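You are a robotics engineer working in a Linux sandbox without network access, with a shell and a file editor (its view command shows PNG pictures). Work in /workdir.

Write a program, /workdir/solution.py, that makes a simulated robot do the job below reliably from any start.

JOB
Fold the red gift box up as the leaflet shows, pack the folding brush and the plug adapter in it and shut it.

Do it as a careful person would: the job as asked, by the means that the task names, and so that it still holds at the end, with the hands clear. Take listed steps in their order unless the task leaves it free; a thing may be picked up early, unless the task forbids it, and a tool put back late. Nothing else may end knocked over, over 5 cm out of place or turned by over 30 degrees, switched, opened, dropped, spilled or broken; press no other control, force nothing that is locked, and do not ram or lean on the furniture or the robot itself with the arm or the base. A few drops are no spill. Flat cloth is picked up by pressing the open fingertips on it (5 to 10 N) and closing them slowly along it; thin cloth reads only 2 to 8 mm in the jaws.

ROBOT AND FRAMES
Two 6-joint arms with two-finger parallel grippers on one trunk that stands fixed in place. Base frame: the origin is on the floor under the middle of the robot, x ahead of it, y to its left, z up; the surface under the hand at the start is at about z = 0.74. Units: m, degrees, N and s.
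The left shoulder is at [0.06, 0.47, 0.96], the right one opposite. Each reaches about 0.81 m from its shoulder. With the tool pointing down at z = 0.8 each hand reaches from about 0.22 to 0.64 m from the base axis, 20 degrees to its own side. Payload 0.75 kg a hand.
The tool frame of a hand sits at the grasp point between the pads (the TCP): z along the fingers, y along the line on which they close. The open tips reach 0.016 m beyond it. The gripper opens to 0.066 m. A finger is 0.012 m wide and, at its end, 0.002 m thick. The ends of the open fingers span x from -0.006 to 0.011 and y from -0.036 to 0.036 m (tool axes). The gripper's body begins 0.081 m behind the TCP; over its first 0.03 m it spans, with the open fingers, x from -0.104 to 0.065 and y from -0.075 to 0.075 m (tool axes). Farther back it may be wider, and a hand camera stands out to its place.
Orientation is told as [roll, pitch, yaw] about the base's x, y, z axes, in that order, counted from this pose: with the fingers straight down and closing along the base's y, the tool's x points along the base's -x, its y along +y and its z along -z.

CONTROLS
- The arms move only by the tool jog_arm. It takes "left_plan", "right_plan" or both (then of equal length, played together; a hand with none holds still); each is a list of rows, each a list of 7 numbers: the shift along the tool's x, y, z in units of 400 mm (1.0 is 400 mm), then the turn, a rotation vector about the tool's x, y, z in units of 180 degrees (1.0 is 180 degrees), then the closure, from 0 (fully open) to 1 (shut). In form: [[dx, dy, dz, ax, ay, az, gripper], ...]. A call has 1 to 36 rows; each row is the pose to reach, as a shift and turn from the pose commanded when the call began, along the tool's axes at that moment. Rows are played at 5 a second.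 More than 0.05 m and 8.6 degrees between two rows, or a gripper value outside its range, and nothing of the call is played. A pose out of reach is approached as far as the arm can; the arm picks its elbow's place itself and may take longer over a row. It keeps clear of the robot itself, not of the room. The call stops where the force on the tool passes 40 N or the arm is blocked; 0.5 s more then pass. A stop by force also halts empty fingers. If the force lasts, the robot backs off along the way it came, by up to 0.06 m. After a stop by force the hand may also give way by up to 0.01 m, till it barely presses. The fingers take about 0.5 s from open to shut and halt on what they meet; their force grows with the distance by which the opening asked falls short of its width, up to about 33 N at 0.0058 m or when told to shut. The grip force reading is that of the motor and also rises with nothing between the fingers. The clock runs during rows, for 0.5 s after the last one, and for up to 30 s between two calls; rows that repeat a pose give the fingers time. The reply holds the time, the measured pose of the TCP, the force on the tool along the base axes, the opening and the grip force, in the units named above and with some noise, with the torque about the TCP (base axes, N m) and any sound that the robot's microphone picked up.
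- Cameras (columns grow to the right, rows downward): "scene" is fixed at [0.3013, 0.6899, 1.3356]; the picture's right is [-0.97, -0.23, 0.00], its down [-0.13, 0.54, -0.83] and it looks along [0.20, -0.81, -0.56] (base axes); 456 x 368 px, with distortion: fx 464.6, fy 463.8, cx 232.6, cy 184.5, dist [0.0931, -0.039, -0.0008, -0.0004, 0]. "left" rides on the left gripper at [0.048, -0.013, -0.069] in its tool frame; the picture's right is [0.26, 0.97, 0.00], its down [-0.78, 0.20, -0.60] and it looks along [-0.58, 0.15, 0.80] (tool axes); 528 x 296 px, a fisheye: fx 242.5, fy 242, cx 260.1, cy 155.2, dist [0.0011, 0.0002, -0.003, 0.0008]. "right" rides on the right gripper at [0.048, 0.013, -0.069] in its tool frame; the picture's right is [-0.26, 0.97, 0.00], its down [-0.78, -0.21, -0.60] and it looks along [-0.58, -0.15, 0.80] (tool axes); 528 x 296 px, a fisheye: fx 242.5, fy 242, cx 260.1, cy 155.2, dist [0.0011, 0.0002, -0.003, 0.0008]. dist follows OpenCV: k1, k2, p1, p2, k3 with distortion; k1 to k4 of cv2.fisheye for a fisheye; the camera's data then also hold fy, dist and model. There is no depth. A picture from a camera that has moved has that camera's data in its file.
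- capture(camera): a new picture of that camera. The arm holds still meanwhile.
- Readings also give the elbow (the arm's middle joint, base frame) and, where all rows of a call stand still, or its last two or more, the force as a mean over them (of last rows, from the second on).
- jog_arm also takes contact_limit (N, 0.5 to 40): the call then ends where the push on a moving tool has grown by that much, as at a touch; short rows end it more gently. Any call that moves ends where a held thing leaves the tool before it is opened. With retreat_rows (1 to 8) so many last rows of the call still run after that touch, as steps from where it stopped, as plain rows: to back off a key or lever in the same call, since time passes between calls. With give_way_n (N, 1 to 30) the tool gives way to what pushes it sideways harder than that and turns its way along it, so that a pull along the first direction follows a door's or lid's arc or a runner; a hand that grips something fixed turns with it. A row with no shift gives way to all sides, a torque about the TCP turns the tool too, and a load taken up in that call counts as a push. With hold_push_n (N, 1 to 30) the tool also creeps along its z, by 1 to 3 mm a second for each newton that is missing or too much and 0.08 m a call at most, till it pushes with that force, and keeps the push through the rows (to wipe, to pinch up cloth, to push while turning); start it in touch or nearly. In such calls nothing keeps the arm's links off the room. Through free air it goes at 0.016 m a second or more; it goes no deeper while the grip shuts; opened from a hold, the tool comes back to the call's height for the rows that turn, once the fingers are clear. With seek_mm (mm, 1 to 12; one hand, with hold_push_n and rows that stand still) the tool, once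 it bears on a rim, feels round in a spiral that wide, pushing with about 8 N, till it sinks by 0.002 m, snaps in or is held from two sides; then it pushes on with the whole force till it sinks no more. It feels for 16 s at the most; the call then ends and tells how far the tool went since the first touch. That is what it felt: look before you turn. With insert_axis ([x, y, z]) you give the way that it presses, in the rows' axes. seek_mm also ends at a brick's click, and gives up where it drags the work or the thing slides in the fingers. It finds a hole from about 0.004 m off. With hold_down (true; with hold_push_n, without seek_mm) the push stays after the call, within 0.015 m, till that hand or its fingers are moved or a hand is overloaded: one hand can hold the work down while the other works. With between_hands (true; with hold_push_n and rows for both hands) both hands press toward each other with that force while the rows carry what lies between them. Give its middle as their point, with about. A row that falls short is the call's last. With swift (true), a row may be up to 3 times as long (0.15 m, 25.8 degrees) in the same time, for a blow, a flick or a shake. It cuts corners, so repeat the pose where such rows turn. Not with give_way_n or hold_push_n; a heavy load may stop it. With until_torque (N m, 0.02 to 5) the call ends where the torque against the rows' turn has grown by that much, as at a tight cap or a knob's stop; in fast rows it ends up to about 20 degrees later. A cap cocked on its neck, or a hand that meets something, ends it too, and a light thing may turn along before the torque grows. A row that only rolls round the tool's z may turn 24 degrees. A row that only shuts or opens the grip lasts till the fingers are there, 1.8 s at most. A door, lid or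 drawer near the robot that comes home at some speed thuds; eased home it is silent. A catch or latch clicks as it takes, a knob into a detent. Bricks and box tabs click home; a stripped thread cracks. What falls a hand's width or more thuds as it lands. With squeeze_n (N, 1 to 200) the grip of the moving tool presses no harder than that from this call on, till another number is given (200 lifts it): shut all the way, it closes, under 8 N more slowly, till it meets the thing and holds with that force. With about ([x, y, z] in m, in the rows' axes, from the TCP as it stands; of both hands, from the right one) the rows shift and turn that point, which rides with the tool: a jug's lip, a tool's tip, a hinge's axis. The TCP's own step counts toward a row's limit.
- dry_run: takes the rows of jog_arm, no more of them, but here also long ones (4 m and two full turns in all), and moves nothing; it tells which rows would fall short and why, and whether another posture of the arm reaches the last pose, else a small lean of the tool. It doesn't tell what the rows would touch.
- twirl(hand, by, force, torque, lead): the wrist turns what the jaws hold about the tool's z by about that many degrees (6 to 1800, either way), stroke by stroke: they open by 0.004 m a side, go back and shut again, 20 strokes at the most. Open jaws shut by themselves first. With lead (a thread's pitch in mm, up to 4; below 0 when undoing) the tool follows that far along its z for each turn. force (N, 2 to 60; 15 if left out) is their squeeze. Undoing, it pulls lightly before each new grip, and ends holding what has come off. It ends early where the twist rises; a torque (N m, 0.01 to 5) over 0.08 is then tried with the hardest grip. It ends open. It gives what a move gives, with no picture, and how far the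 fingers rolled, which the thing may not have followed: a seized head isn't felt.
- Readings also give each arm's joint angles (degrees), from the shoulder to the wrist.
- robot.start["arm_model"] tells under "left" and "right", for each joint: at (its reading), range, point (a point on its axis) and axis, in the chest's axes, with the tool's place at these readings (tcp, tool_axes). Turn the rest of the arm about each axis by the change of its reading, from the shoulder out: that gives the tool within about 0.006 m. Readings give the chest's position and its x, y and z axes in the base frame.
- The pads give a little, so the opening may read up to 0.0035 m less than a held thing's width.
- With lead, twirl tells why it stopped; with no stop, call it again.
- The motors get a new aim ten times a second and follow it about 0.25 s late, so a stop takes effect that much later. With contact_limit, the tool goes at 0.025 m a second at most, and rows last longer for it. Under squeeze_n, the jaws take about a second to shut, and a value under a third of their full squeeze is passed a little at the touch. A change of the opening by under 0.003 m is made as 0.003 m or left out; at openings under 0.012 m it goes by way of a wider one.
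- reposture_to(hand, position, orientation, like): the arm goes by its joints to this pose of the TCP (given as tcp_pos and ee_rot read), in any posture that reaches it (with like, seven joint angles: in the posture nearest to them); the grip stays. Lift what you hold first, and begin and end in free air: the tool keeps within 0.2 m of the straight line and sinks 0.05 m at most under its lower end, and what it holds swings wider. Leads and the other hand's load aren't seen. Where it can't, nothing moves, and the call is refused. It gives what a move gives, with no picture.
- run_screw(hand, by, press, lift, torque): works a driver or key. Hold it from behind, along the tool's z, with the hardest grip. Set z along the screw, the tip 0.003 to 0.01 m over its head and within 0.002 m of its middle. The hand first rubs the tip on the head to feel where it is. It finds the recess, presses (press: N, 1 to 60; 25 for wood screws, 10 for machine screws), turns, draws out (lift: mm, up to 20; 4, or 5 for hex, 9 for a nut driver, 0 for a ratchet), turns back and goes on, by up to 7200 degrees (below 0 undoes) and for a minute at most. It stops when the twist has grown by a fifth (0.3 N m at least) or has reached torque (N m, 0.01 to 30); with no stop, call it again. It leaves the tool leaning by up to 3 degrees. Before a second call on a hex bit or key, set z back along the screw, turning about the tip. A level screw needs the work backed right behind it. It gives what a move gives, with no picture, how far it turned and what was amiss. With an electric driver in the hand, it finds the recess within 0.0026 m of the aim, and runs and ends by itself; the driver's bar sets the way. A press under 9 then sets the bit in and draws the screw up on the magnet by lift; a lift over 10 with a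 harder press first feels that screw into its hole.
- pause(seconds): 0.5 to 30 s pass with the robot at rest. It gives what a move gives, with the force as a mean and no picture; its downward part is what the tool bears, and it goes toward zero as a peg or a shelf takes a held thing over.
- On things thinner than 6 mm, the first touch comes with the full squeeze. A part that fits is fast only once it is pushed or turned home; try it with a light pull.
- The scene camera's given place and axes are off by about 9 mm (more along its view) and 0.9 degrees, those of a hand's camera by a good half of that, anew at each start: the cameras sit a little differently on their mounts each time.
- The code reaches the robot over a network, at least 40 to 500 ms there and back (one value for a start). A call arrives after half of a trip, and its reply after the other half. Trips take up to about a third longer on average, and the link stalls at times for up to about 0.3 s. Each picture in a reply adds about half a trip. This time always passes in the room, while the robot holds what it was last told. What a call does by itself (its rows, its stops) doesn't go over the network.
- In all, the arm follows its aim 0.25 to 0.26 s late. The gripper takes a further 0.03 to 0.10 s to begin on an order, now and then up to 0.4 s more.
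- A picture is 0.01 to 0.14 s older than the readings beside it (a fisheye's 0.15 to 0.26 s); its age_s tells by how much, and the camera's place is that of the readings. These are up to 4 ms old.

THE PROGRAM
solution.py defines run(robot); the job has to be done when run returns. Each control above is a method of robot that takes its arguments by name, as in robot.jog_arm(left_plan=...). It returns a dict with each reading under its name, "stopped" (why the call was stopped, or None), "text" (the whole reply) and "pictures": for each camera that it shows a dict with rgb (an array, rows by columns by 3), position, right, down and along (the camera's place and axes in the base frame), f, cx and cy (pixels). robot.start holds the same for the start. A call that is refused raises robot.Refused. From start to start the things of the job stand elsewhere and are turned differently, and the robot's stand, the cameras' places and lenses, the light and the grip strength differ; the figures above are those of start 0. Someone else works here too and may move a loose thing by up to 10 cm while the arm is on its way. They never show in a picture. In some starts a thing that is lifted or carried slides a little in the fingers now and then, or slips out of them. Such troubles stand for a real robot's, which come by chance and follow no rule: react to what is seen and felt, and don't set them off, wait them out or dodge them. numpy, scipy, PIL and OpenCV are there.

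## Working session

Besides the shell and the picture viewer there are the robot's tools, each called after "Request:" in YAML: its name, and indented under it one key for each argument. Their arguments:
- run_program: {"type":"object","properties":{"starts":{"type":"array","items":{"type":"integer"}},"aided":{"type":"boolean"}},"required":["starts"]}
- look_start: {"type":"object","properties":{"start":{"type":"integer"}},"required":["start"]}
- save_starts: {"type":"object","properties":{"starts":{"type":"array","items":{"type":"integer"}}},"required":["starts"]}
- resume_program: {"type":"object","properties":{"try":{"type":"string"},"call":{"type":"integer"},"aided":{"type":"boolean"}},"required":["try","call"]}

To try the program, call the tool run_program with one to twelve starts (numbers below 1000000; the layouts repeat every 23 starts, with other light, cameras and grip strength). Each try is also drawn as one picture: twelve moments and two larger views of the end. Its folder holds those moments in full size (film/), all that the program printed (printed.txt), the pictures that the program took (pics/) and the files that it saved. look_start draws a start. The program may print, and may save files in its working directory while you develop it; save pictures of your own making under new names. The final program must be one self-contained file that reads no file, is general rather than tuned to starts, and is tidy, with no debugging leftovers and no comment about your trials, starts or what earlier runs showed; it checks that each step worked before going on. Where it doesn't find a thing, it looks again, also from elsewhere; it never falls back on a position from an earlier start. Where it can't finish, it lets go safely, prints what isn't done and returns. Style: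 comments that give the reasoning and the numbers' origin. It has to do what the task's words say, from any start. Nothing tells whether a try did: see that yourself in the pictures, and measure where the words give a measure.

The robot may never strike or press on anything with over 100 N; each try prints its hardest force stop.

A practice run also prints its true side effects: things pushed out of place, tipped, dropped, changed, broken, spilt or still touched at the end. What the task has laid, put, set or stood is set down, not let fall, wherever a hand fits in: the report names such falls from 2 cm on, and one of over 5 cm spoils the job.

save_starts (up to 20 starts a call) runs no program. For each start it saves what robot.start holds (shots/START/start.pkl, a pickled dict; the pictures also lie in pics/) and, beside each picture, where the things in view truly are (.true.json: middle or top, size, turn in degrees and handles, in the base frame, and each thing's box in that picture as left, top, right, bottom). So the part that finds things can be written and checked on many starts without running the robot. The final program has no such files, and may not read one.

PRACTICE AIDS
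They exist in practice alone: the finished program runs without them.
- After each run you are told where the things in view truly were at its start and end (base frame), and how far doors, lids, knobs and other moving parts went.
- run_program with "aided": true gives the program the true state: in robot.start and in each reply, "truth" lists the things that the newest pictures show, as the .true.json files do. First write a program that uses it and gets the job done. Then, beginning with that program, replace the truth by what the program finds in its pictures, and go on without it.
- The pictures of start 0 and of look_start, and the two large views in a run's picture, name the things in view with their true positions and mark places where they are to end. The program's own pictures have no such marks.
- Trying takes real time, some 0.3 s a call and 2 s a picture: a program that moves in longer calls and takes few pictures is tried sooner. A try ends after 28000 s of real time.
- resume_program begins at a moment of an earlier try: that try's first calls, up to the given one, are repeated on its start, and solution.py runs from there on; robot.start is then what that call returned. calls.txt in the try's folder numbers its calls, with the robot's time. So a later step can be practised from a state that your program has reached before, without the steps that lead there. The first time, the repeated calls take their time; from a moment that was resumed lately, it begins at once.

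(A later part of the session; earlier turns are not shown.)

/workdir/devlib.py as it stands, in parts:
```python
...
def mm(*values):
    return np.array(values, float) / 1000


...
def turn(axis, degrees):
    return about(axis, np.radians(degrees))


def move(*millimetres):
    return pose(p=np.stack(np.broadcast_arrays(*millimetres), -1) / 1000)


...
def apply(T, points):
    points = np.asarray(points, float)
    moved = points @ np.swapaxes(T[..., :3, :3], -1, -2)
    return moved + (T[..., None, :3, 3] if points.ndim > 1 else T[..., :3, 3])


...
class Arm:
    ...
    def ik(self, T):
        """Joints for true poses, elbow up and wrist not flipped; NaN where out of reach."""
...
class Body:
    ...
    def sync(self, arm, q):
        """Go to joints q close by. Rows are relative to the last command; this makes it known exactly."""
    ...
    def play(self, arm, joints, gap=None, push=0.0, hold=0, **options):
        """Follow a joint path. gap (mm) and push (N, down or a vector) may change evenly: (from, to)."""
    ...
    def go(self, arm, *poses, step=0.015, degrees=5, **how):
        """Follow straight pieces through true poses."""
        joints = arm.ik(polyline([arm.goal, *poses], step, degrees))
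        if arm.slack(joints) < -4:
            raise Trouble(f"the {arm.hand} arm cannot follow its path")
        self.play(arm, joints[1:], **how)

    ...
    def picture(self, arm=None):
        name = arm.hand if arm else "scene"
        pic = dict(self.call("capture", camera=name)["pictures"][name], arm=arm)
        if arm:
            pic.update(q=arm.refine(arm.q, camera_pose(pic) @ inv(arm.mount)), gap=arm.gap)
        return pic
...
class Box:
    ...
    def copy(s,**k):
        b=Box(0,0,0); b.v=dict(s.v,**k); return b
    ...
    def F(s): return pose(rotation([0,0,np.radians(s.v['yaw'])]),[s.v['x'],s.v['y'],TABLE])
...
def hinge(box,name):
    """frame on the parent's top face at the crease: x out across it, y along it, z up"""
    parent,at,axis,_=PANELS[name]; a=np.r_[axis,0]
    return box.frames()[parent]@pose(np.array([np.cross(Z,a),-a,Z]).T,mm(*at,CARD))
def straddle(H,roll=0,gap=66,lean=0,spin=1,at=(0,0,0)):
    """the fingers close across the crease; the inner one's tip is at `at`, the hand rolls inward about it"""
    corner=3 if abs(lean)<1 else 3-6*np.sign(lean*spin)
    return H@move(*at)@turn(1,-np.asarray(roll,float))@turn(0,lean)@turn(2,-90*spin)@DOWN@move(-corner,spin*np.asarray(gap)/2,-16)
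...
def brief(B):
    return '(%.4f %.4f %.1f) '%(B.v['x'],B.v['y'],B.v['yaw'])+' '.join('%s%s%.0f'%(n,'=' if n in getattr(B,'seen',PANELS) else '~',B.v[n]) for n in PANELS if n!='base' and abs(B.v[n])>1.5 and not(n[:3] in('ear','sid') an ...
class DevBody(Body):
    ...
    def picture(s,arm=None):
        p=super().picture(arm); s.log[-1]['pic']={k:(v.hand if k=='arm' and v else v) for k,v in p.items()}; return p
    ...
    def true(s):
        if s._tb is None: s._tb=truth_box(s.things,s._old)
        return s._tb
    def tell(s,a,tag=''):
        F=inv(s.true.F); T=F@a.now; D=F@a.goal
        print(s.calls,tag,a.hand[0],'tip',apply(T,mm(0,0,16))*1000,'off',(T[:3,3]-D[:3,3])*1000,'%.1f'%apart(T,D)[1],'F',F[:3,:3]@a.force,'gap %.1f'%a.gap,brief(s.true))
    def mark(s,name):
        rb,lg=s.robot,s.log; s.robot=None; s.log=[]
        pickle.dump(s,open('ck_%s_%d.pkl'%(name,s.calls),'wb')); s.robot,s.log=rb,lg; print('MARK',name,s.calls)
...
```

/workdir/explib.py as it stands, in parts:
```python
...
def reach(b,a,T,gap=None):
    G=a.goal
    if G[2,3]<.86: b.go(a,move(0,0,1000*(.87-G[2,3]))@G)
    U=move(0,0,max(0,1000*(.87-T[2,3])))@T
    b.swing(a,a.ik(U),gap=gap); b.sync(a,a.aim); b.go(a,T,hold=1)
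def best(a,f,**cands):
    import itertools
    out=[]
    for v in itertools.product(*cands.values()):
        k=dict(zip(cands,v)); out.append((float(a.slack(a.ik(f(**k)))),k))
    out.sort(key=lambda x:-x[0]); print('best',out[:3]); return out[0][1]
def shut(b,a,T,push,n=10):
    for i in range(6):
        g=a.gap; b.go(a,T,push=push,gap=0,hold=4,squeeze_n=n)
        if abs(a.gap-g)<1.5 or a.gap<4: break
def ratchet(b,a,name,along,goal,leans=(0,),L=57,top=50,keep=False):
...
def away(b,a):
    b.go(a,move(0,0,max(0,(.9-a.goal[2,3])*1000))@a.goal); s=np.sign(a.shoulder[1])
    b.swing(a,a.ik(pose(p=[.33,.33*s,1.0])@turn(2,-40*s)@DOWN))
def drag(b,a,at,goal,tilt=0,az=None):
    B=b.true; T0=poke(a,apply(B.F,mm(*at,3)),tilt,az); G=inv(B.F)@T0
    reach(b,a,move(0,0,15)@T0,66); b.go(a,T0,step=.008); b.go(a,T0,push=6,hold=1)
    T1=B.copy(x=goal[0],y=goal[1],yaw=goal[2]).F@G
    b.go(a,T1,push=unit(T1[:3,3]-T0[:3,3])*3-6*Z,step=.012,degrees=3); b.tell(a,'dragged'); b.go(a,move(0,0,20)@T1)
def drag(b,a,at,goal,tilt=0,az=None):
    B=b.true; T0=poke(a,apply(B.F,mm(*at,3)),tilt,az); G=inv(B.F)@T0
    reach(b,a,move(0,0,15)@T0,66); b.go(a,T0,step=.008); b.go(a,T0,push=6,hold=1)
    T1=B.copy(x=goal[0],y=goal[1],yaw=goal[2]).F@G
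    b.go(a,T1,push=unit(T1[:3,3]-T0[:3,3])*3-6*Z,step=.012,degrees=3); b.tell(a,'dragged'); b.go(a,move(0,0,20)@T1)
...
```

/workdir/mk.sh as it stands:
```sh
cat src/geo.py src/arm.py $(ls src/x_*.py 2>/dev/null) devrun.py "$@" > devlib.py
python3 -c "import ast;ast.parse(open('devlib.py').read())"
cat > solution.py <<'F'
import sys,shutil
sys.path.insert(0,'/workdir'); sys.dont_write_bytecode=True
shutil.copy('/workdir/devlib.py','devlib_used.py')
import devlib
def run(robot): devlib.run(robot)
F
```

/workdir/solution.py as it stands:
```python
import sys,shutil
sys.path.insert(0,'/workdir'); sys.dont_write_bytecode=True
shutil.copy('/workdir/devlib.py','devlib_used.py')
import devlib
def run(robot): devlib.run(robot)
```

Request:
resume_program:
  try: "034_start8"
  call: 258
  aided: true

```text
start 8: the program ran to its end; ended at 653 s after 17 calls; force stops 0; side effects: none; picture: runs/037_start8/film.png
truly, at the start (base frame, m): red gift box middle [0.355, -0.144, 0.741], turned 2.0 degrees; folding brush middle [0.575, -0.019, 0.75], turned 47.0 degrees; red gift box inside top [0.355, -0.142, 0.743], turned 2.0 degrees; plug adapter middle [0.59, -0.214, 0.751], turned -128.0 degrees; red gift box lid middle [0.348, 0.041, 0.741], turned to -0.0 degrees (shut 90.0, open 0.0); red gift box back wall middle [0.352, -0.049, 0.741], turned to -0.0 degrees (shut 90.0, open 0.0); red gift box lid flap middle [0.344, 0.126, 0.741], turned to -0.0 degrees (shut 90.0, open 0.0); red gift box right lid wing middle [0.456, 0.049, 0.741], turned to 0.0 degrees (shut 90.0, open 0.0); red gift box left lid wing middle [0.24, 0.04, 0.741], turned to 0.0 degrees (shut 90.0, open 0.0); red gift box right back ear middle [0.472, -0.047, 0.741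], turned to 0.0 degrees (shut 90.0, open 0.0); red gift box left back ear middle [0.232, -0.056, 0.741], turned to 0.0 degrees (shut 90.0, open 0.0); short finger middle [0.465, 0.195, 0.76], turned -90.0 degrees; red gift box inner wall middle [0.362, -0.302, 0.741], turned to -0.0 degrees (shut 90.0, open 0.0); red gift box wall top middle [0.361, -0.271, 0.741], turned to -0.0 degrees (shut 90.0, open 0.0); red gift box front wall middle [0.359, -0.239, 0.741], turned to -0.0 degrees (shut 90.0, open 0.0); red gift box right side middle [0.475, -0.139, 0.741], turned to -0.0 degrees (shut 90.0, open 0.0)
truly, at the end (base frame, m): red gift box middle [0.334, -0.056, 0.742], turned 0.0 degrees; folding brush middle [0.577, -0.019, 0.75], turned 49.0 degrees; red gift box inside top [0.334, -0.054, 0.743], turned 0.0 degrees; plug adapter middle [0.59, -0.214, 0.751], turned -128.0 degrees; red gift box front wall middle [0.334, -0.122, 0.77], turned to 89.8 degrees (shut 90.0, open 0.0); red gift box inner wall middle [0.334, -0.115, 0.773], turned to 108.2 degrees (shut 90.0, open 0.0); red gift box wall top middle [0.334, -0.119, 0.8], turned to 69.8 degrees (shut 90.0, open 0.0); red gift box right front ear middle [0.396, -0.119, 0.77], turned to 89.6 degrees (shut 90.0, open 0.0); red gift box left front ear middle [0.272, -0.118, 0.77], turned to 89.6 degrees (shut 90.0, open 0.0); red gift box right side middle [0.426, -0.056, 0.77], turned to 90.3 degrees (shut 90.0, open 0.0); red gift box left side middle [0.243, -0.055, 0.77], turned to 90.3 degrees (shut 90.0, open 0.0); red gift box right back ear middle [0.397, 0.009, 0.77], turned to 87.2 degrees (shut 90.0, open 0.0); red gift box left back ear middle [0.273, 0.01, 0.77], turned to 86.7 degrees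 (shut 90.0, open 0.0); red gift box back wall middle [0.335, 0.04, 0.742], turned to -0.1 degrees (shut 90.0, open 0.0); red gift box lid middle [0.336, 0.13, 0.742], turned to 0.0 degrees (shut 90.0, open 0.0); red gift box right lid wing middle [0.444, 0.132, 0.742], turned to 0.5 degrees (shut 90.0, open 0.0)
truly, parts that move: red gift box lid turns from 90 (shut) to 0 (open) degrees: -0 at the start, -0.1 to -0 on the way, 0 at the end; red gift box back wall turns from 90 (shut) to 0 (open) degrees: -0 at the start, -0.1 to 0.1 on the way, -0.1 at the end; red gift box lid flap turns from 90 (shut) to 0 (open) degrees: -0 at the start, -0 to -0 on the way, -0 at the end; red gift box right lid wing turns from 90 (shut) to 0 (open) degrees: 0 at the start, 0 to 0.5 on the way, 0.5 at the end; red gift box left lid wing turns from 90 (shut) to 0 (open) degrees: 0 at the start, 0 to 0 on the way, 0 at the end; red gift box right back ear turns from 90 (shut) to 0 (open) degrees: 0 at the start, 0 to 87.7 on the way, 87.2 at the end; red gift box left back ear turns from 90 (shut) to 0 (open) degrees: 0 at the start, 0 to 87 on the way, 86.7 at the end; red gift box inner wall turns from 90 (shut) to 0 (open) degrees: -0 at the start, -0 to 108.2 on the way, 108.2 at the end
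 rim=30 inner=7
262 (80, 40, 7, 28, 20) r tip [  4.1 -76.4  85.5] off [ 1.  -2.2 -0.1] 0.5 F [-3.4 -4.8  1.4] gap 59.5 (0.3348 -0.0589 -0.7) front=79 rim=39 inner=11
[  0.  -47.6  99.7] 60.097457532394984
263 (82, 66, 10, 28, 10) r tip [  4.6 -56.1  66.4] off [1.4 0.4 1.9] 0.2 F [-3.9 -3.8  3.8] gap 62.9 (0.3348 -0.0589 -0.7) front=84 rim=57 inner=17
[  0.  -28.3  79.5] 64.0
264 (84, 83, 15, 25, 4) r tip [  4.5 -48.7  47.3] off [ 1.4 -0.1  0.1] 0.2 F [-3.2 -3.6  3.6] gap 60.0 (0.3348 -0.0589 -0.7) front=86 rim=77 inner=20
[  0.  -21.6  59.7] 59.468295164817995
268 (86, 90, 25, 14, 3) r tip [  4.3 -47.3  37.3] off [ 1.1 -0.8 -0.3] 0.4 F [-3.4 -4.9  3.6] gap 54.2 (0.3348 -0.0594 -0.7) front=89 rim=92 inner=21 earFR=91 earFL=91
[  0.  -20.9  44.1] 53.734119829379786
269 (88, 95, 35, 0, 3) r tip [  4.7 -45.5  31.4] off [1.5 0.5 1.1] 0.4 F [-2.9 -4.7  4.9] gap 48.2 (0.3347 -0.0606 -0.7) front=90 rim=98 inner=27 earFR=92 earFL=92
[  0.  -23.5  30.3] 48.471160449062644
270 (88, 95, 50, 0, 4) r tip [  4.3 -48.6  21.3] off [1.1 1.9 1.4] 0.6 F [0.9 2.7 5.2] gap 42.0 (0.3348 -0.0601 -0.7) front=90 rim=98 inner=40 earFR=91 earFL=91
[  0.  -30.8  19.9] 41.83281975778845
271 (88, 95, 64, 0, 4) r tip [  3.6 -54.2  14. ] off [0.3 1.4 1.4] 0.3 F [0.4 2.  5.4] gap 30.5 (0.3344 -0.0599 -0.6) front=90 rim=98 inner=57
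[  0.  -40.6  12.7] 31.811509715853717
272 down r tip [  3.8 -54.3   5.7] off [ 0.4 -1.2 -0.3] 0.4 F [0.9 1.  5.1] gap 30.7 (0.3344 -0.0624 -0.6) front=90 rim=98 inner=60
MARK down 272
273 gap r tip [  3.9 -56.1   5.5] off [ 0.5 -1.  -0.5] 0.2 F [2.3 3.6 4.2] gap 26.9 (0.3344 -0.0609 -0.6) front=89 rim=95 inner=66
274 gap r tip [  3.9 -58.6   5.8] off [ 0.3 -0.1 -0.2] 0.3 F [ 3.6  5.5 -3.4] gap 22.1 (0.3342 -0.0600 -0.5) front=89 rim=83 inner=83
Traceback (most recent call last):
  File "/workdir/devlib.py", line 519, in run
    try: body(b,robot.start['time_s']>0.5)
         ~~~~^^^^^^^^^^^^^^^^^^^^^^^^^^^^^
  File "/workdir/devlib.py", line 673, in body
    b.go(R,Q(-69.5+gap,6,gap),gap=gap,step=.004,hold=3); b.tell(R,'gap')
    ~~~~^^^^^^^^^^^^^^^^^^^^^^^^^^^^^^^^^^^^^^^^^^^^^^^
  File "/workdir/devlib.py", line 306, in go
    self.play(arm, joints[1:], **how)
    ~~~~~~~~~^^^^^^^^^^^^^^^^^^^^^^^^
  File "/workdir/devlib.py", line 299, in play
    raise Trouble(f"the {arm.hand} arm was stopped: {reply['stopped']}")
devlib.Trouble: the right arm was stopped: stopped in row 4 (right hand): the held thing left the tool; the commanded pose is now the measured one
```

```bash
cd /workdir; python3 - <<'E'
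import pickle
L=pickle.load(open('runs/037_start8/log.pkl','rb'))
for l in L[-2:]:
    print(l['r']['text'][:1500]); print([k for k in l['r']]); print('----')
for t in L[-1]['r']['truth']: print(t)
E
```

```text
time_s: 650.5
left_tcp_pos: [0.3266, 0.3309, 1.0011]
left_ee_rot: [-3.7, 0.4, -39.0]
left_force: [1.5, -1.1, 0.3]
left_mean force: [1.99, -1.36, 0.18]
left_torque: [-0.02, 0.0, 0.01]
left_finger_gap: 0.0103
left_grip_force: 0.1
left_joint angles: [25.3, -8.9, 0.0, 111.5, 3.5, 78.8, -14.5]
left_elbow: [0.0709, 0.465, 1.266]
right_tcp_pos: [0.3349, -0.1124, 0.7632]
right_ee_rot: [1.9, 0.7, -3.4]
right_force: [3.9, 6.4, -3.5]
right_mean force: [3.66, 5.43, -3.38]
right_torque: [-0.01, 0.09, -0.05]
right_finger_gap: 0.0221
right_grip_force: 8.6
right_joint angles: [51.7, 36.4, 0.0, 96.2, 2.4, 46.2, 53.4]
right_elbow: [0.2001, -0.293, 1.1659]
right joints allow a turn about the tool's z of: [120.0, -230.0]
chest position: [0.0, 0.0, 0.9598]
chest axes: [[1.0, 0.0, 0.0], [0.0, 1.0, 0.0], [0.0, 0.0, 1.0]]
['stopped', 'text', 'time_s', 'left_tcp_pos', 'left_ee_rot', 'left_force', 'left_mean force', 'left_torque', 'left_finger_gap', 'left_grip_force', 'left_joint angles', 'left_elbow', 'right_tcp_pos', 'right_ee_rot', 'right_force', 'right_mean force', 'right_torque', 'right_finger_gap', 'right_grip_force', 'right_joint angles', 'right_elbow', "right joints allow a turn about the tool's z of", 'chest position', 'chest axes', 'truth']
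----
time_s: 652.6
left_tcp_pos: [0.3268, 0.3308, 1.0011]
left_ee_rot: [-3.7, 0.4, -39.0]
left_force: [1.2, -0.3, 0.3]
left_mean force: [1.98, -1.23, 0.34]
left_torque: [0.0, 0.04, -0.01]
left_finger_gap: 0.0103
left_grip_force: 0.1
left_joint angles: [25.3, -8.9, 0.0, 111.5, 3.5, 78.8, -14.5]
left_elbow: [0.0709, 0.465, 1.266]
right_tcp_pos: [0.3354, -0.1148, 0.7642]
right_ee_rot: [2.0, 0.6, -3.4]
right_force: [1.2, -0.5, 0.1]
right_mean force: [3.15, 4.53, -2.46]
right_torque: [0.08, -0.01, 0.05]
right_finger_gap: 0.0156
right_grip_force: 0.1
right_joint angles: [51.5, 36.1, 0.0, 96.7, 2.4, 46.0, 53.2]
right_elbow: [0.1998, -0.2941, 1.1669]
right joints allow a turn about the tool's z of: [120.0, -220.0]
chest position: [0.0, 0.0, 0.9598]
chest axes: [[1.0, 0.0, 0.0], [0.0, 1.0, 0.0], [0.0, 0.0, 1.0]]
stopped in row 4 (right hand): the held thing left the tool; the commanded pose is now the measured one
['stopped', 'text', 'time_s', 'left_tcp_pos', 'left_ee_rot', 'left_force', 'left_mean force', 'left_torque', 'left_finger_gap', 'left_grip_force', 'left_joint angles', 'left_elbow', 'right_tcp_pos', 'right_ee_rot', 'right_force', 'right_mean force', 'right_torque', 'right_finger_gap', 'right_grip_force', 'right_joint angles', 'right_elbow', "right joints allow a turn about the tool's z of", 'chest position', 'chest axes', 'stopped in row 4 (right hand)', 'truth']
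----
{'name': 'red gift box', 'centre': [0.334, -0.056, 0.742], 'size': [0.183, 0.133, 0.003], 'yaw': 0.0, 'tilt': 0, 'foot_top_z': [0.74, 0.743]}
{'name': 'folding brush', 'centre': [0.577, -0.019, 0.75], 'size': [0.096, 0.041, 0.02], 'yaw': 49.0, 'tilt': 0, 'foot_top_z': [0.74, 0.76]}
{'name': 'red gift box inside', 'top': [0.334, -0.054, 0.743], 'size': [0.156, 0.096], 'yaw': 0.0}
{'name': 'plug adapter', 'centre': [0.59, -0.214, 0.751], 'size': [0.038, 0.064, 0.022], 'yaw': -128.0, 'tilt': 0, 'foot_top_z': [0.74, 0.762]}
{'name': 'red gift box front wall', 'centre': [0.334, -0.122, 0.77], 'moves': 'turns', 'axis': [-1.0, 0.01, 0.0], 'pivot': [0.334, -0.122, 0.741], 'now': 89.8, 'shut_open': [90.0, 0.0]}
{'name': 'red gift box inner wall', 'centre': [0.334, -0.115, 0.773], 'handles': [[0.334, -0.114, 0.753]], 'moves': 'turns', 'axis': [-1.0, 0.01, 0.0], 'pivot': [0.334, -0.116, 0.801], 'now': 108.2, 'shut_open': [90.0, 0.0]}
{'name': 'red gift box wall top', 'centre': [0.334, -0.119, 0.8], 'moves': 'turns', 'axis': [-1.0, 0.01, 0.0], 'pivot': [0.334, -0.122, 0.798], 'now': 69.8, 'shut_open': [90.0, 0.0]}
{'name': 'red gift box right front ear', 'centre': [0.396, -0.119, 0.77], 'handles': [[0.373, -0.119, 0.765]], 'moves': 'turns', 'axis': [0.01, 0.0, -1.0], 'pivot': [0.425, -0.119, 0.771], 'now': 89.6, 'shut_open': [90.0, 0.0]}
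{'name': 'red gift box left front ear', 'centre': [0.272, -0.118, 0.77], 'handles': [[0.295, -0.119, 0.759]], 'moves': 'turns', 'axis': [0.0, 0.0, 1.0], 'pivot': [0.243, -0.118, 0.771], 'now': 89.6, 'shut_open': [90.0, 0.0]}
{'name': 'red gift box right side', 'centre': [0.426, -0.056, 0.77], 'moves': 'turns', 'axis': [-0.01, -1.0, 0.0], 'pivot': [0.426, -0.056, 0.742], 'now': 90.3, 'shut_open': [90.0, 0.0]}
{'name': 'red gift box left side', 'centre': [0.243, -0.055, 0.77], 'moves': 'turns', 'axis': [0.01, 1.0, 0.0], 'pivot': [0.243, -0.055, 0.742], 'now': 90.3, 'shut_open': [90.0, 0.0]}
{'name': 'red gift box right back ear', 'centre': [0.397, 0.009, 0.77], 'handles': [[0.374, 0.01, 0.766]], 'moves': 'turns', 'axis': [-0.01, 0.0, 1.0], 'pivot': [0.426, 0.007, 0.771], 'now': 87.2, 'shut_open': [90.0, 0.0]}
{'name': 'red gift box left back ear', 'centre': [0.273, 0.01, 0.77], 'handles': [[0.296, 0.011, 0.759]], 'moves': 'turns', 'axis': [0.0, 0.0, -1.0], 'pivot': [0.244, 0.008, 0.771], 'now': 86.7, 'shut_open': [90.0, 0.0]}
{'name': 'red gift box back wall', 'centre': [0.335, 0.04, 0.742], 'moves': 'turns', 'axis': [1.0, -0.01, 0.0], 'pivot': [0.335, 0.011, 0.742], 'now': -0.1, 'shut_open': [90.0, 0.0]}
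{'name': 'red gift box lid', 'centre': [0.336, 0.13, 0.742], 'moves': 'turns', 'axis': [1.0, -0.01, 0.0], 'pivot': [0.335, 0.068, 0.742], 'now': 0.0, 'shut_open': [90.0, 0.0]}
{'name': 'red gift box right lid wing', 'centre': [0.444, 0.132, 0.742], 'handles': [[0.464, 0.146, 0.742]], 'moves': 'turns', 'axis': [-0.01, -1.0, 0.0], 'pivot': [0.423, 0.129, 0.742], 'now': 0.5, 'shut_open': [90.0, 0.0]}
```

View /workdir/runs/037_start8/film.png

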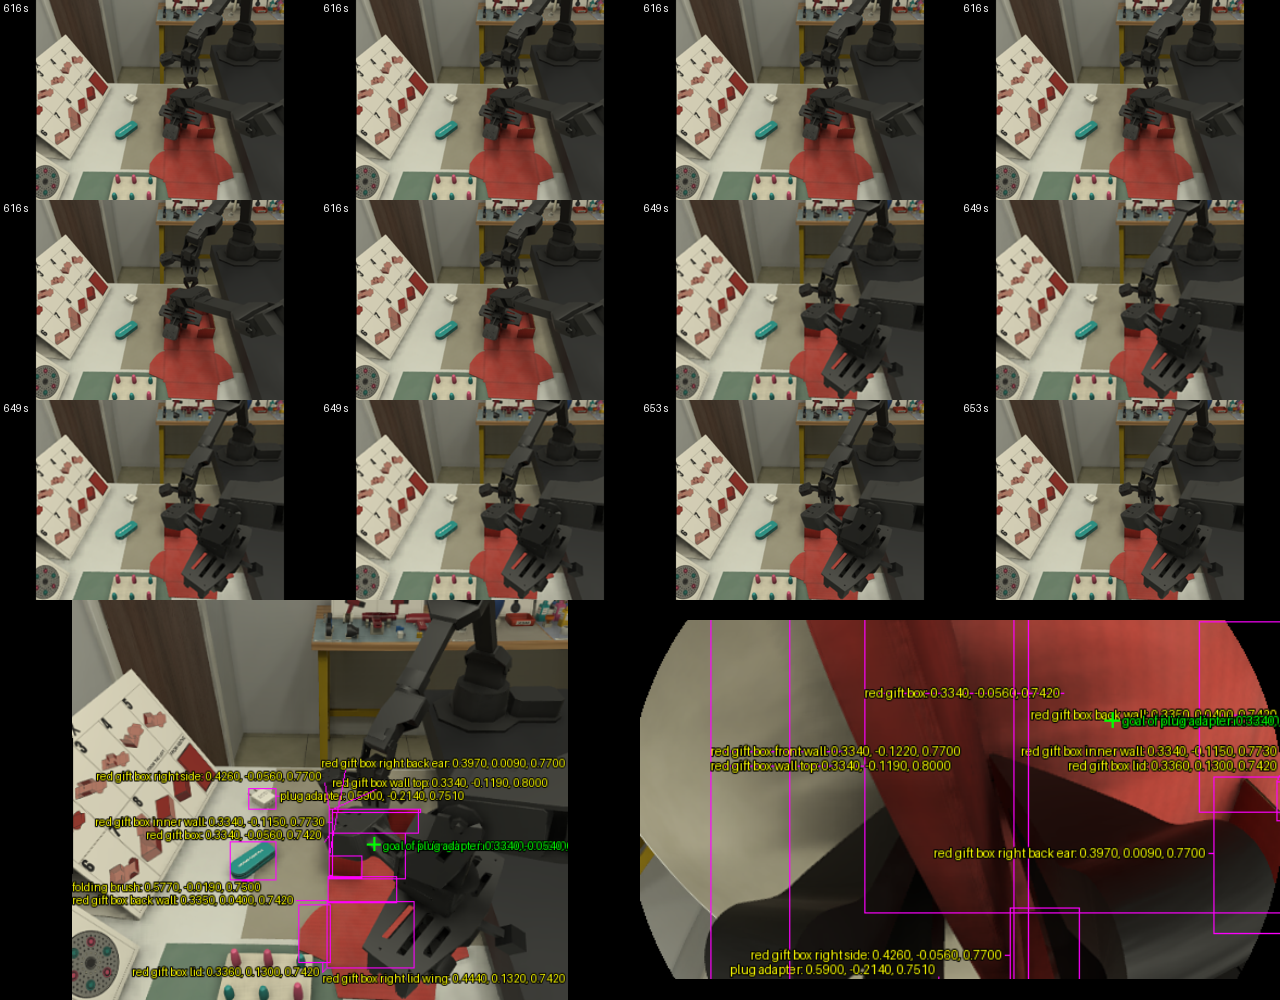

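```bash
cd /workdir; cp runs/037_start8/ck_down_272.pkl resume.pkl; cat > exp2.py <<'E'
def body(b,resumed):
    L,R=b.arms; B=b.true.copy(x=.3348,y=-.0589,yaw=-.6); k=dict(spin=-1)
    def Q(y,z,gap): return straddle(B.F@move(0,y,z)@turn(2,-90),0,gap,**k)
    for gap in (25,20,16,12.5):
        try: b.go(R,Q(-69.5+gap,6,gap),gap=gap,step=.004,hold=3)
        except Trouble as e: print(e)
        b.tell(R,'gap')
    shut(b,R,R.goal,0,15); b.tell(R,'squeezed')
    b.go(R,R.goal,gap=30,hold=6,squeeze_n=200); b.tell(R,'eased')
    b.go(R,move(0,0,80)@R.goal); b.tell(R,'off'); b.picture(R); b.mark('rolled')
    B=b.true; T=straddle(B.F@move(0,-62,62.5)@turn(2,-90),0,0,**k)
    b.go(R,move(0,0,10)@T,gap=0); b.sync(R,R.aim); b.go(R,T,step=.004,hold=1); b.tell(R,'touch')
    for d,f in((1,4),(2,8),(2,12),(3,16),(3,22)):
        b.go(R,move(0,0,-d)@T,push=f,hold=3); b.tell(R,'press %d'%f)
    b.go(R,move(0,0,60)@T,gap=66); b.tell(R,'off'); b.picture(R); b.picture(); b.mark('pressed')
E
sh mk.sh explib.py exp2.py
```

```text
(no output)
```

Request:
resume_program:
  try: "037_start8"
  call: 272
  aided: true

```text
start 8: the program ran to its end; ended at 678 s after 20 calls; force stops 0; side effects: none; picture: runs/038_start8/film.png
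truly, at the start (base frame, m): red gift box middle [0.355, -0.144, 0.741], turned 2.0 degrees; folding brush middle [0.575, -0.019, 0.75], turned 47.0 degrees; red gift box inside top [0.355, -0.142, 0.743], turned 2.0 degrees; plug adapter middle [0.59, -0.214, 0.751], turned -128.0 degrees; red gift box lid middle [0.348, 0.041, 0.741], turned to -0.0 degrees (shut 90.0, open 0.0); red gift box back wall middle [0.352, -0.049, 0.741], turned to -0.0 degrees (shut 90.0, open 0.0); red gift box lid flap middle [0.344, 0.126, 0.741], turned to -0.0 degrees (shut 90.0, open 0.0); red gift box right lid wing middle [0.456, 0.049, 0.741], turned to 0.0 degrees (shut 90.0, open 0.0); red gift box left lid wing middle [0.24, 0.04, 0.741], turned to 0.0 degrees (shut 90.0, open 0.0); red gift box right back ear middle [0.472, -0.047, 0.741], turned to 0.0 degrees (shut 90.0, open 0.0); red gift box left back ear middle [0.232, -0.056, 0.741], turned to 0.0 degrees (shut 90.0, open 0.0); short finger middle [0.465, 0.195, 0.76], turned -90.0 degrees; red gift box inner wall middle [0.362, -0.302, 0.741], turned to -0.0 degrees (shut 90.0, open 0.0); red gift box wall top middle [0.361, -0.271, 0.741], turned to -0.0 degrees (shut 90.0, open 0.0); red gift box front wall middle [0.359, -0.239, 0.741], turned to -0.0 degrees (shut 90.0, open 0.0); red gift box right side middle [0.475, -0.139, 0.741], turned to -0.0 degrees (shut 90.0, open 0.0)
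truly, at the end (base frame, m): red gift box middle [0.323, -0.083, 0.742], turned -1.0 degrees; folding brush middle [0.577, -0.019, 0.75], turned 49.0 degrees; red gift box inside top [0.323, -0.081, 0.743], turned -1.0 degrees; plug adapter middle [0.59, -0.214, 0.751], turned -128.0 degrees; red gift box wall top middle [0.323, -0.146, 0.799], turned to 77.0 degrees (shut 90.0, open 0.0); red gift box inner wall middle [0.323, -0.142, 0.772], turned to 102.1 degrees (shut 90.0, open 0.0); red gift box front wall middle [0.323, -0.149, 0.77], turned to 89.7 degrees (shut 90.0, open 0.0); red gift box right front ear middle [0.385, -0.147, 0.77], turned to 89.6 degrees (shut 90.0, open 0.0); red gift box left front ear middle [0.261, -0.145, 0.77], turned to 89.6 degrees (shut 90.0, open 0.0); red gift box right side middle [0.415, -0.083, 0.77], turned to 90.2 degrees (shut 90.0, open 0.0); red gift box left side middle [0.232, -0.082, 0.77], turned to 90.1 degrees (shut 90.0, open 0.0); red gift box right back ear middle [0.386, -0.018, 0.77], turned to 86.9 degrees (shut 90.0, open 0.0); red gift box left back ear middle [0.262, -0.017, 0.77], turned to 86.4 degrees (shut 90.0, open 0.0); red gift box back wall middle [0.324, 0.013, 0.742], turned to -0.0 degrees (shut 90.0, open 0.0); red gift box lid middle [0.325, 0.103, 0.742], turned to 0.1 degrees (shut 90.0, open 0.0); long finger middle [0.465, 0.245, 0.766], turned -90.0 degrees
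truly, parts that move: red gift box lid turns from 90 (shut) to 0 (open) degrees: -0 at the start, -1.3 to 0.5 on the way, 0.1 at the end; red gift box back wall turns from 90 (shut) to 0 (open) degrees: -0 at the start, -1.9 to 0.8 on the way, -0 at the end; red gift box lid flap turns from 90 (shut) to 0 (open) degrees: -0 at the start, -0 to 0.1 on the way, 0.1 at the end; red gift box right lid wing turns from 90 (shut) to 0 (open) degrees: 0 at the start, 0 to 0.5 on the way, 0.4 at the end; red gift box left lid wing turns from 90 (shut) to 0 (open) degrees: 0 at the start, 0 to 0 on the way, 0 at the end; red gift box right back ear turns from 90 (shut) to 0 (open) degrees: 0 at the start, 0 to 87.7 on the way, 86.9 at the end; red gift box left back ear turns from 90 (shut) to 0 (open) degrees: 0 at the start, 0 to 87 on the way, 86.4 at the end; red gift box inner wall turns from 90 (shut) to 0 (open) degrees: -0 at the start, -0 to 109.3 on the way, 102.1 at the end
273 gap r tip [  3.7 -56.    5.7] off [ 0.4 -1.  -0.3] 0.2 F [1.5 2.7 3.3] gap 26.9 (0.3344 -0.0609 -0.6) front=89 rim=95 inner=66
274 gap r tip [  4.  -58.9   6.3] off [0.6 0.2 0.3] 0.2 F [ 3.8  5.5 -3.2] gap 21.4 (0.3344 -0.0592 -0.6) front=89 rim=82 inner=85
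275 gap r tip [  4.  -60.5   7.6] off [0.9 1.5 1.6] 0.3 F [ 3.4  5.1 -3.1] gap 17.8 (0.3344 -0.0583 -0.4) front=89 rim=76 inner=95 UP0,1
276 gap r tip [  3.7 -62.3   7.2] off [0.2 1.4 1.2] 0.4 F [ 3.9  5.9 -2.7] gap 14.2 (0.3342 -0.0584 -0.5) front=90 rim=71 inner=103 UP0,1
278 squeezed r tip [  4.  -65.1   7.7] off [ 1.  -1.4  1.7] 0.3 F [ 3.2  4.5 -3.2] gap 8.4 (0.3345 -0.0585 -0.4) front=90 rim=71 inner=109 UP1,0
279 eased r tip [  4.3 -55.8   7.5] off [ 1.5 -0.4  1.5] 0.5 F [ 2.5  3.5 -2.1] gap 28.3 (0.3347 -0.0667 -0.4) front=88 rim=70 inner=89
280 off r tip [  4.8 -55.9  85.6] off [ 1.7 -1.  -0.4] 0.2 F [-1.1  0.2 -3.9] gap 29.3 (0.3349 -0.0673 -0.9) front=88 rim=70 inner=88 UP62,13
MARK rolled 281
284 touch r tip [  4.3 -65.   62.2] off [ 0.6 -0.2 -0.3] 0.3 F [-0.5  0.6  1.9] gap 8.2 (0.3341 -0.0645 -0.9) front=90 rim=74 inner=106 back=-2 UP49,1
285 press 4 r tip [  3.9 -65.3  56.5] off [-1.6 -2.7 -5. ] 0.9 F [-0.3  0.2  1.1] gap 8.2 (0.3319 -0.0669 -0.7) front=90 rim=74 inner=106 back=-2 UP42,1
286 press 8 r tip [  3.9 -65.2  51.6] off [-3.2 -4.9 -8.9] 1.5 F [-0.4 -0.1  1. ] gap 8.2 (0.3301 -0.0693 -0.7) front=90 rim=74 inner=106 back=-2 UP37,2
287 press 12 r tip [  3.9 -65.1  47.6] off [ -4.8  -7.  -12.9] 2.2 F [-0.5  0.2  1.3] gap 8.2 (0.3283 -0.0717 -0.6) front=90 rim=74 inner=106 back=-2 UP32,3
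288 press 16 r tip [  3.8 -65.2  44. ] off [ -5.6  -8.3 -15.5] 2.6 F [0.4 1.1 1.5] gap 8.2 (0.3275 -0.0729 -0.6) front=90 rim=74 inner=106 back=-2 UP29,3
289 press 22 r tip [  3.8 -65.4  38. ] off [ -9.4 -13.  -21.6] 3.7 F [-0.7  0.2  1.3] gap 8.2 (0.3235 -0.0777 -0.6) front=90 rim=75 inner=105 UP22,4
290 off r tip [ 14.4 -46.8 122.2] off [ 0.7 -0.3 -0.3] 0.3 F [-0.8 -0.7 -3.1] gap 66.0 (0.3234 -0.0828 -0.5) front=90 rim=77 inner=102
MARK pressed 292
```

```bash
cd /workdir; cp runs/038_start8/ck_pressed_292.pkl resume.pkl; cat > exp2.py <<'E'
def body(b,resumed):
    L,R=b.arms; k=dict(spin=-1)
    B=b.true; T=straddle(B.F@move(0,-61,61.5)@turn(2,-90),0,0,**k)
    b.go(R,move(0,0,15)@T,gap=0); b.sync(R,R.aim); b.go(R,T,step=.004,hold=1); b.tell(R,'touch')
    for d,f in((1,4),(2,8),(2,12),(3,16),(3,22)):
        b.go(R,move(0,0,-d)@T,push=f,hold=3); b.tell(R,'press %d'%f)
    print(b.reply['text'][-300:])
    b.go(R,move(0,0,60)@T,gap=66); b.tell(R,'off'); b.picture(R); b.picture(); b.mark('pressed')
E
sh mk.sh explib.py exp2.py
```

```text
(no output)
```

Request:
resume_program:
  try: "038_start8"
  call: 292
  aided: true

```text
start 8: the program ran to its end; ended at 694 s after 11 calls; force stops 0; side effects: none; picture: runs/039_start8/film.png
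truly, at the start (base frame, m): red gift box middle [0.355, -0.144, 0.741], turned 2.0 degrees; folding brush middle [0.575, -0.019, 0.75], turned 47.0 degrees; red gift box inside top [0.355, -0.142, 0.743], turned 2.0 degrees; plug adapter middle [0.59, -0.214, 0.751], turned -128.0 degrees; red gift box lid middle [0.348, 0.041, 0.741], turned to -0.0 degrees (shut 90.0, open 0.0); red gift box back wall middle [0.352, -0.049, 0.741], turned to -0.0 degrees (shut 90.0, open 0.0); red gift box lid flap middle [0.344, 0.126, 0.741], turned to -0.0 degrees (shut 90.0, open 0.0); red gift box right lid wing middle [0.456, 0.049, 0.741], turned to 0.0 degrees (shut 90.0, open 0.0); red gift box left lid wing middle [0.24, 0.04, 0.741], turned to 0.0 degrees (shut 90.0, open 0.0); red gift box right back ear middle [0.472, -0.047, 0.741], turned to 0.0 degrees (shut 90.0, open 0.0); red gift box left back ear middle [0.232, -0.056, 0.741], turned to 0.0 degrees (shut 90.0, open 0.0); short finger middle [0.465, 0.195, 0.76], turned -90.0 degrees; red gift box inner wall middle [0.362, -0.302, 0.741], turned to -0.0 degrees (shut 90.0, open 0.0); red gift box wall top middle [0.361, -0.271, 0.741], turned to -0.0 degrees (shut 90.0, open 0.0); red gift box front wall middle [0.359, -0.239, 0.741], turned to -0.0 degrees (shut 90.0, open 0.0); red gift box right side middle [0.475, -0.139, 0.741], turned to -0.0 degrees (shut 90.0, open 0.0)
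truly, at the end (base frame, m): red gift box middle [0.32, -0.121, 0.741], turned 0.0 degrees; folding brush middle [0.577, -0.019, 0.75], turned 49.0 degrees; red gift box inside top [0.32, -0.119, 0.743], turned 0.0 degrees; plug adapter middle [0.59, -0.214, 0.751], turned -128.0 degrees; red gift box wall top middle [0.32, -0.184, 0.798], turned to 93.8 degrees (shut 90.0, open 0.0); red gift box inner wall middle [0.32, -0.18, 0.77], turned to 85.5 degrees (shut 90.0, open 0.0); red gift box front wall middle [0.32, -0.188, 0.77], turned to 89.5 degrees (shut 90.0, open 0.0); red gift box left front ear middle [0.258, -0.184, 0.77], turned to 89.6 degrees (shut 90.0, open 0.0); red gift box right side middle [0.411, -0.12, 0.77], turned to 90.1 degrees (shut 90.0, open 0.0); red gift box left side middle [0.229, -0.121, 0.77], turned to 90.1 degrees (shut 90.0, open 0.0); red gift box right back ear middle [0.382, -0.056, 0.77], turned to 86.9 degrees (shut 90.0, open 0.0); red gift box left back ear middle [0.258, -0.056, 0.77], turned to 86.3 degrees (shut 90.0, open 0.0); red gift box back wall middle [0.32, -0.025, 0.742], turned to 0.1 degrees (shut 90.0, open 0.0); red gift box lid middle [0.319, 0.065, 0.742], turned to -0.2 degrees (shut 90.0, open 0.0); red gift box right lid wing middle [0.427, 0.068, 0.742], turned to 0.5 degrees (shut 90.0, open 0.0); red gift box left lid wing middle [0.211, 0.067, 0.742], turned to 0.7 degrees (shut 90.0, open 0.0)
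truly, parts that move: red gift box lid turns from 90 (shut) to 0 (open) degrees: -0 at the start, -1.3 to 0.5 on the way, -0.2 at the end; red gift box back wall turns from 90 (shut) to 0 (open) degrees: -0 at the start, -1.9 to 0.8 on the way, 0.1 at the end; red gift box lid flap turns from 90 (shut) to 0 (open) degrees: -0 at the start, -0 to 0.1 on the way, 0.1 at the end; red gift box right lid wing turns from 90 (shut) to 0 (open) degrees: 0 at the start, 0 to 0.5 on the way, 0.5 at the end; red gift box left lid wing turns from 90 (shut) to 0 (open) degrees: 0 at the start, 0 to 0.7 on the way, 0.7 at the end; red gift box right back ear turns from 90 (shut) to 0 (open) degrees: 0 at the start, 0 to 87.5 on the way, 86.9 at the end; red gift box left back ear turns from 90 (shut) to 0 (open) degrees: 0 at the start, 0 to 86.9 on the way, 86.3 at the end; red gift box inner wall turns from 90 (shut) to 0 (open) degrees: -0 at the start, -0 to 109.3 on the way, 85.5 at the end
295 touch r tip [  3.7 -60.7  61.3] off [ 0.8  0.3 -0.2] 0.2 F [-0.3  1.8  1.7] gap 0.0 (0.3234 -0.0827 -0.5) front=90 rim=77 inner=102
    296 SOUND heard: click, click
296 press 4 r tip [  3.8 -60.7  59.7] off [ 0.6  0.1 -0.8] 0.3 F [1.6 2.1 6.7] gap 0.0 (0.3233 -0.0829 -0.5) front=90 rim=81 inner=98
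297 press 8 r tip [  3.8 -60.7  59.5] off [0.6 0.1 0. ] 0.3 F [ 1.3  1.9 12. ] gap 0.0 (0.3233 -0.0829 -0.5) front=90 rim=82 inner=98
298 press 12 r tip [  3.8 -60.7  59.2] off [ 0.6  0.1 -0.3] 0.3 F [ 1.5  2.2 13.8] gap 0.0 (0.3233 -0.0829 -0.5) front=90 rim=84 inner=96
299 press 16 r tip [  3.9 -60.8  58.4] off [ 0.7 -0.1 -0.1] 0.3 F [ 1.8  2.4 17.5] gap 0.0 (0.3233 -0.0830 -0.5) front=90 rim=91 inner=88
300 press 22 r tip [  3.5 -60.9  57.9] off [ 0.3 -0.4 -0.6] 0.2 F [ 0.3  0.7 22.2] gap 0.0 (0.3233 -0.0832 -0.5) front=90 rim=95 inner=86 UP0,1
ip_force: 22.8
right_joint angles: [50.7, 26.2, 0.0, 102.6, 2.4, 50.0, 52.4]
right_elbow: [0.1782, -0.3261, 1.2031]
right joints allow a turn about the tool's z of: [120.0, -220.0]
chest position: [-0.0002, 0.0001, 0.9598]
chest axes: [[1.0, 0.0, 0.0002], [0.0, 1.0, -0.0002], [-0.0002, 0.0002, 1.0]]
301 off r tip [  7.6 -24.1 121.3] off [ 1.8 -1.  -0.2] 0.2 F [-0.1  0.4 -4.1] gap 66.0 (0.3200 -0.1207 0.2) front=90 rim=94 inner=86
MARK pressed 303
```

```bash
cd /workdir; cp runs/037_start8/ck_down_272.pkl resume.pkl; cat > exp2.py <<'E'
def body(b,resumed):
    L,R=b.arms; B=b.true.copy(x=.3348,y=-.0589,yaw=-.6); k=dict(spin=-1)
    def Q(y,z,gap): return straddle(B.F@move(0,y,z)@turn(2,-90),0,gap,**k)
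    b.go(R,Q(-41,9,31))
    for gap in (25,20,16,12.5):
        try: b.go(R,Q(-69.5+gap,9,gap),gap=gap,step=.004,hold=3)
        except Trouble as e: print(e)
        b.tell(R,'gap')
    b.mark('closed')
    shut(b,R,R.goal,0,6); b.tell(R,'squeezed'); G=R.goal
    for d,f in((2,5),(4,10),(5,15),(5,22)):
        b.go(R,move(0,0,-d)@G,push=f,step=.002,hold=3); b.tell(R,'down')
    b.go(R,R.goal,gap=64,hold=6,squeeze_n=200); b.tell(R,'eased')
    b.go(R,move(0,0,80)@R.goal); b.tell(R,'off'); b.picture(R); b.mark('rolled')
E
sh mk.sh explib.py exp2.py
```

```text
(no output)
```

Request:
resume_program:
  try: "037_start8"
  call: 272
  aided: true

```text
start 8: the program ran to its end; ended at 672 s after 14 calls; force stops 0; side effects: none; picture: runs/040_start8/film.png
truly, at the start (base frame, m): red gift box middle [0.355, -0.144, 0.741], turned 2.0 degrees; folding brush middle [0.575, -0.019, 0.75], turned 47.0 degrees; red gift box inside top [0.355, -0.142, 0.743], turned 2.0 degrees; plug adapter middle [0.59, -0.214, 0.751], turned -128.0 degrees; red gift box lid middle [0.348, 0.041, 0.741], turned to -0.0 degrees (shut 90.0, open 0.0); red gift box back wall middle [0.352, -0.049, 0.741], turned to -0.0 degrees (shut 90.0, open 0.0); red gift box lid flap middle [0.344, 0.126, 0.741], turned to -0.0 degrees (shut 90.0, open 0.0); red gift box right lid wing middle [0.456, 0.049, 0.741], turned to 0.0 degrees (shut 90.0, open 0.0); red gift box left lid wing middle [0.24, 0.04, 0.741], turned to 0.0 degrees (shut 90.0, open 0.0); red gift box right back ear middle [0.472, -0.047, 0.741], turned to 0.0 degrees (shut 90.0, open 0.0); red gift box left back ear middle [0.232, -0.056, 0.741], turned to 0.0 degrees (shut 90.0, open 0.0);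 short finger middle [0.465, 0.195, 0.76], turned -90.0 degrees; red gift box inner wall middle [0.362, -0.302, 0.741], turned to -0.0 degrees (shut 90.0, open 0.0); red gift box wall top middle [0.361, -0.271, 0.741], turned to -0.0 degrees (shut 90.0, open 0.0); red gift box front wall middle [0.359, -0.239, 0.741], turned to -0.0 degrees (shut 90.0, open 0.0); red gift box right side middle [0.475, -0.139, 0.741], turned to -0.0 degrees (shut 90.0, open 0.0)
truly, at the end (base frame, m): red gift box middle [0.336, -0.053, 0.741], turned -1.0 degrees; folding brush middle [0.577, -0.019, 0.75], turned 49.0 degrees; red gift box inside top [0.336, -0.051, 0.743], turned -1.0 degrees; plug adapter middle [0.59, -0.214, 0.751], turned -128.0 degrees; red gift box wall top middle [0.335, -0.116, 0.799], turned to 80.7 degrees (shut 90.0, open 0.0); red gift box inner wall middle [0.335, -0.113, 0.772], turned to 98.5 degrees (shut 90.0, open 0.0); red gift box front wall middle [0.335, -0.12, 0.77], turned to 89.6 degrees (shut 90.0, open 0.0); red gift box left front ear middle [0.273, -0.116, 0.77], turned to 89.6 degrees (shut 90.0, open 0.0); red gift box right side middle [0.427, -0.054, 0.77], turned to 90.2 degrees (shut 90.0, open 0.0); red gift box left side middle [0.244, -0.052, 0.77], turned to 90.1 degrees (shut 90.0, open 0.0); red gift box right back ear middle [0.399, 0.011, 0.77], turned to 87.1 degrees (shut 90.0, open 0.0); red gift box left back ear middle [0.275, 0.013, 0.77], turned to 86.5 degrees (shut 90.0, open 0.0); red gift box back wall middle [0.337, 0.042, 0.742], turned to 0.1 degrees (shut 90.0, open 0.0); red gift box lid middle [0.338, 0.132, 0.742], turned to -0.2 degrees (shut 90.0, open 0.0); red gift box lid flap middle [0.339,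 0.218, 0.742], turned to 0.0 degrees (shut 90.0, open 0.0); long finger middle [0.465, 0.245, 0.766], turned -90.0 degrees
truly, parts that move: red gift box lid turns from 90 (shut) to 0 (open) degrees: -0 at the start, -0.2 to 0.1 on the way, -0.2 at the end; red gift box back wall turns from 90 (shut) to 0 (open) degrees: -0 at the start, -0.6 to 0.2 on the way, 0.1 at the end; red gift box lid flap turns from 90 (shut) to 0 (open) degrees: -0 at the start, -0 to -0 on the way, 0 at the end; red gift box right lid wing turns from 90 (shut) to 0 (open) degrees: 0 at the start, 0 to 0.5 on the way, 0.5 at the end; red gift box left lid wing turns from 90 (shut) to 0 (open) degrees: 0 at the start, 0 to 0.6 on the way, 0.6 at the end; red gift box right back ear turns from 90 (shut) to 0 (open) degrees: 0 at the start, 0 to 87.5 on the way, 87.1 at the end; red gift box left back ear turns from 90 (shut) to 0 (open) degrees: 0 at the start, 0 to 86.9 on the way, 86.5 at the end; red gift box inner wall turns from 90 (shut) to 0 (open) degrees: -0 at the start, -0 to 109.7 on the way, 98.5 at the end
the right arm was stopped: stopped in row 3 (right hand): the held thing left the tool; the commanded pose is now the measured one
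274 gap r tip [  4.3 -58.2  10.9] off [0. 0. 0.] 0.0 F [ 2.8  4.6 -1.8] gap 23.5 (0.3349 -0.0577 -0.6) front=89 rim=85 inner=80
the right arm was stopped: stopped in row 4 (right hand): the held thing left the tool; the commanded pose is now the measured one
275 gap r tip [  4.6 -60.8  17.7] off [0. 0. 0.] 0.0 F [ 2.7  4.  -3.2] gap 20.4 (0.3364 -0.0534 -0.6) front=89 rim=75 inner=96
276 gap r tip [  4.8 -64.1  14.9] off [3.5 2.4 5.9] 1.1 F [0.4 1.3 2.2] gap 15.8 (0.3367 -0.0536 -0.6) front=90 rim=70 inner=108
277 gap r tip [  5.6 -63.4  17. ] off [4.2 5.  8. ] 1.4 F [ 3.6  5.2 -3.1] gap 12.7 (0.3367 -0.0535 -0.7) front=90 rim=70 inner=108
MARK closed 277
279 squeezed r tip [  5.2 -65.   17.9] off [3.3 3.5 8.9] 1.3 F [2.7 3.4 0.1] gap 8.6 (0.3362 -0.0534 -0.7) front=90 rim=70 inner=110
280 down r tip [  5.4 -64.9  16.7] off [3.3 3.2 9.7] 1.3 F [-1.  -1.2 10.4] gap 8.6 (0.3360 -0.0538 -0.7) front=90 rim=71 inner=109
    281 SOUND heard: click, click
281 down r tip [  5.2 -64.7  15.4] off [ 3.1  3.4 10.4] 1.3 F [-1.5 -1.5 17.2] gap 8.6 (0.3360 -0.0537 -0.7) front=90 rim=81 inner=100
282 down r tip [  5.2 -64.7  11.6] off [3.2 3.3 7.6] 1.1 F [-1.5 -1.3 18.9] gap 8.9 (0.3360 -0.0539 -0.7) front=90 rim=81 inner=100
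283 down r tip [  5.2 -64.7   8.1] off [3.1 3.3 4.1] 1.1 F [ 2.   3.8 18.4] gap 8.9 (0.3360 -0.0539 -0.7) front=90 rim=81 inner=100
284 eased r tip [  5.  -71.6   6.5] off [ 2.7 -2.4  2.5] 0.4 F [-1.9 -3.5  0.5] gap 63.8 (0.3358 -0.0529 -0.7) front=90 rim=81 inner=98
285 off r tip [  7.8 -68.3  91.9] off [5.5 0.7 7.8] 1.2 F [-0.1 -1.  -3.8] gap 63.8 (0.3358 -0.0529 -0.7) front=90 rim=81 inner=98
MARK rolled 286
```

```bash
cd /workdir; cp runs/040_start8/ck_rolled_286.pkl resume.pkl; cat >> explib.py <<'E'
def curl(b,a,name,along,goal=158,D=58,r=32,push=10):
    H=hinge(b.true,name)
    def key(w,r):
        p=apply(move(0,0,-1.5)@turn(1,-w),mm(r,0,-1.5))*1000; d=np.array([p[0]+D,p[2]])
        return np.degrees(np.arctan2(d[1],d[0])),np.linalg.norm(d)
    w0=b.true.v[name]; ws=np.linspace(100,goal,14); keys=[(0,66),(15,66),(28,66)]+[key(w,r) for w in ws]
    k=best(a,lambda **k:straddle(H,np.linspace(0,36,5),at=(-D,along,0),**k),spin=(1,-1))
    def P(roll,gap,up=0): return straddle(H,roll,gap,at=(-D,along,up),**k)
    reach(b,a,move(-4*H[0,0]*0,0,0)@P(0,66,65),66); b.go(a,P(0,66),step=.008); b.go(a,P(0,66),push=push,hold=1); b.tell(a,'press')
    g=np.minimum([x[1] for x in keys],66); T=np.array([P(x[0],y) for x,y in zip(keys,g)]); print(np.array(keys).T)
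    b.play(a,a.ik(T[:9]),gap=g[:9],push=push,hold=1); b.tell(a,'half')
    b.play(a,a.ik(T[9:]),gap=g[9:],push=push,hold=30); b.tell(a,'curled')
    b.play(a,a.ik(T[::-1]),gap=g[::-1],push=push); b.go(a,P(0,66,70)); b.tell(a,'off')
E
cat > exp2.py <<'E'
def body(b,resumed):
    L,R=b.arms; b.sync(R,R.aim)
    drag(b,R,(0,10),(.385,-.16,5)); b.go(R,move(0,0,60)@R.goal); away(b,R); b.picture(); print(brief(b.true)); b.mark('moved')
    ratchet(b,L,'wingL',-200 if hinge(b.true,'wingL')[1,1]<0 else 200,140,L=50); b.picture(L); print(brief(b.true)); b.mark('wingL')
    curl(b,L,'wingL',-200); b.picture(L); print(brief(b.true)); b.mark('curlL')
E
sh mk.sh explib.py exp2.py
```

```text
(no output)
```

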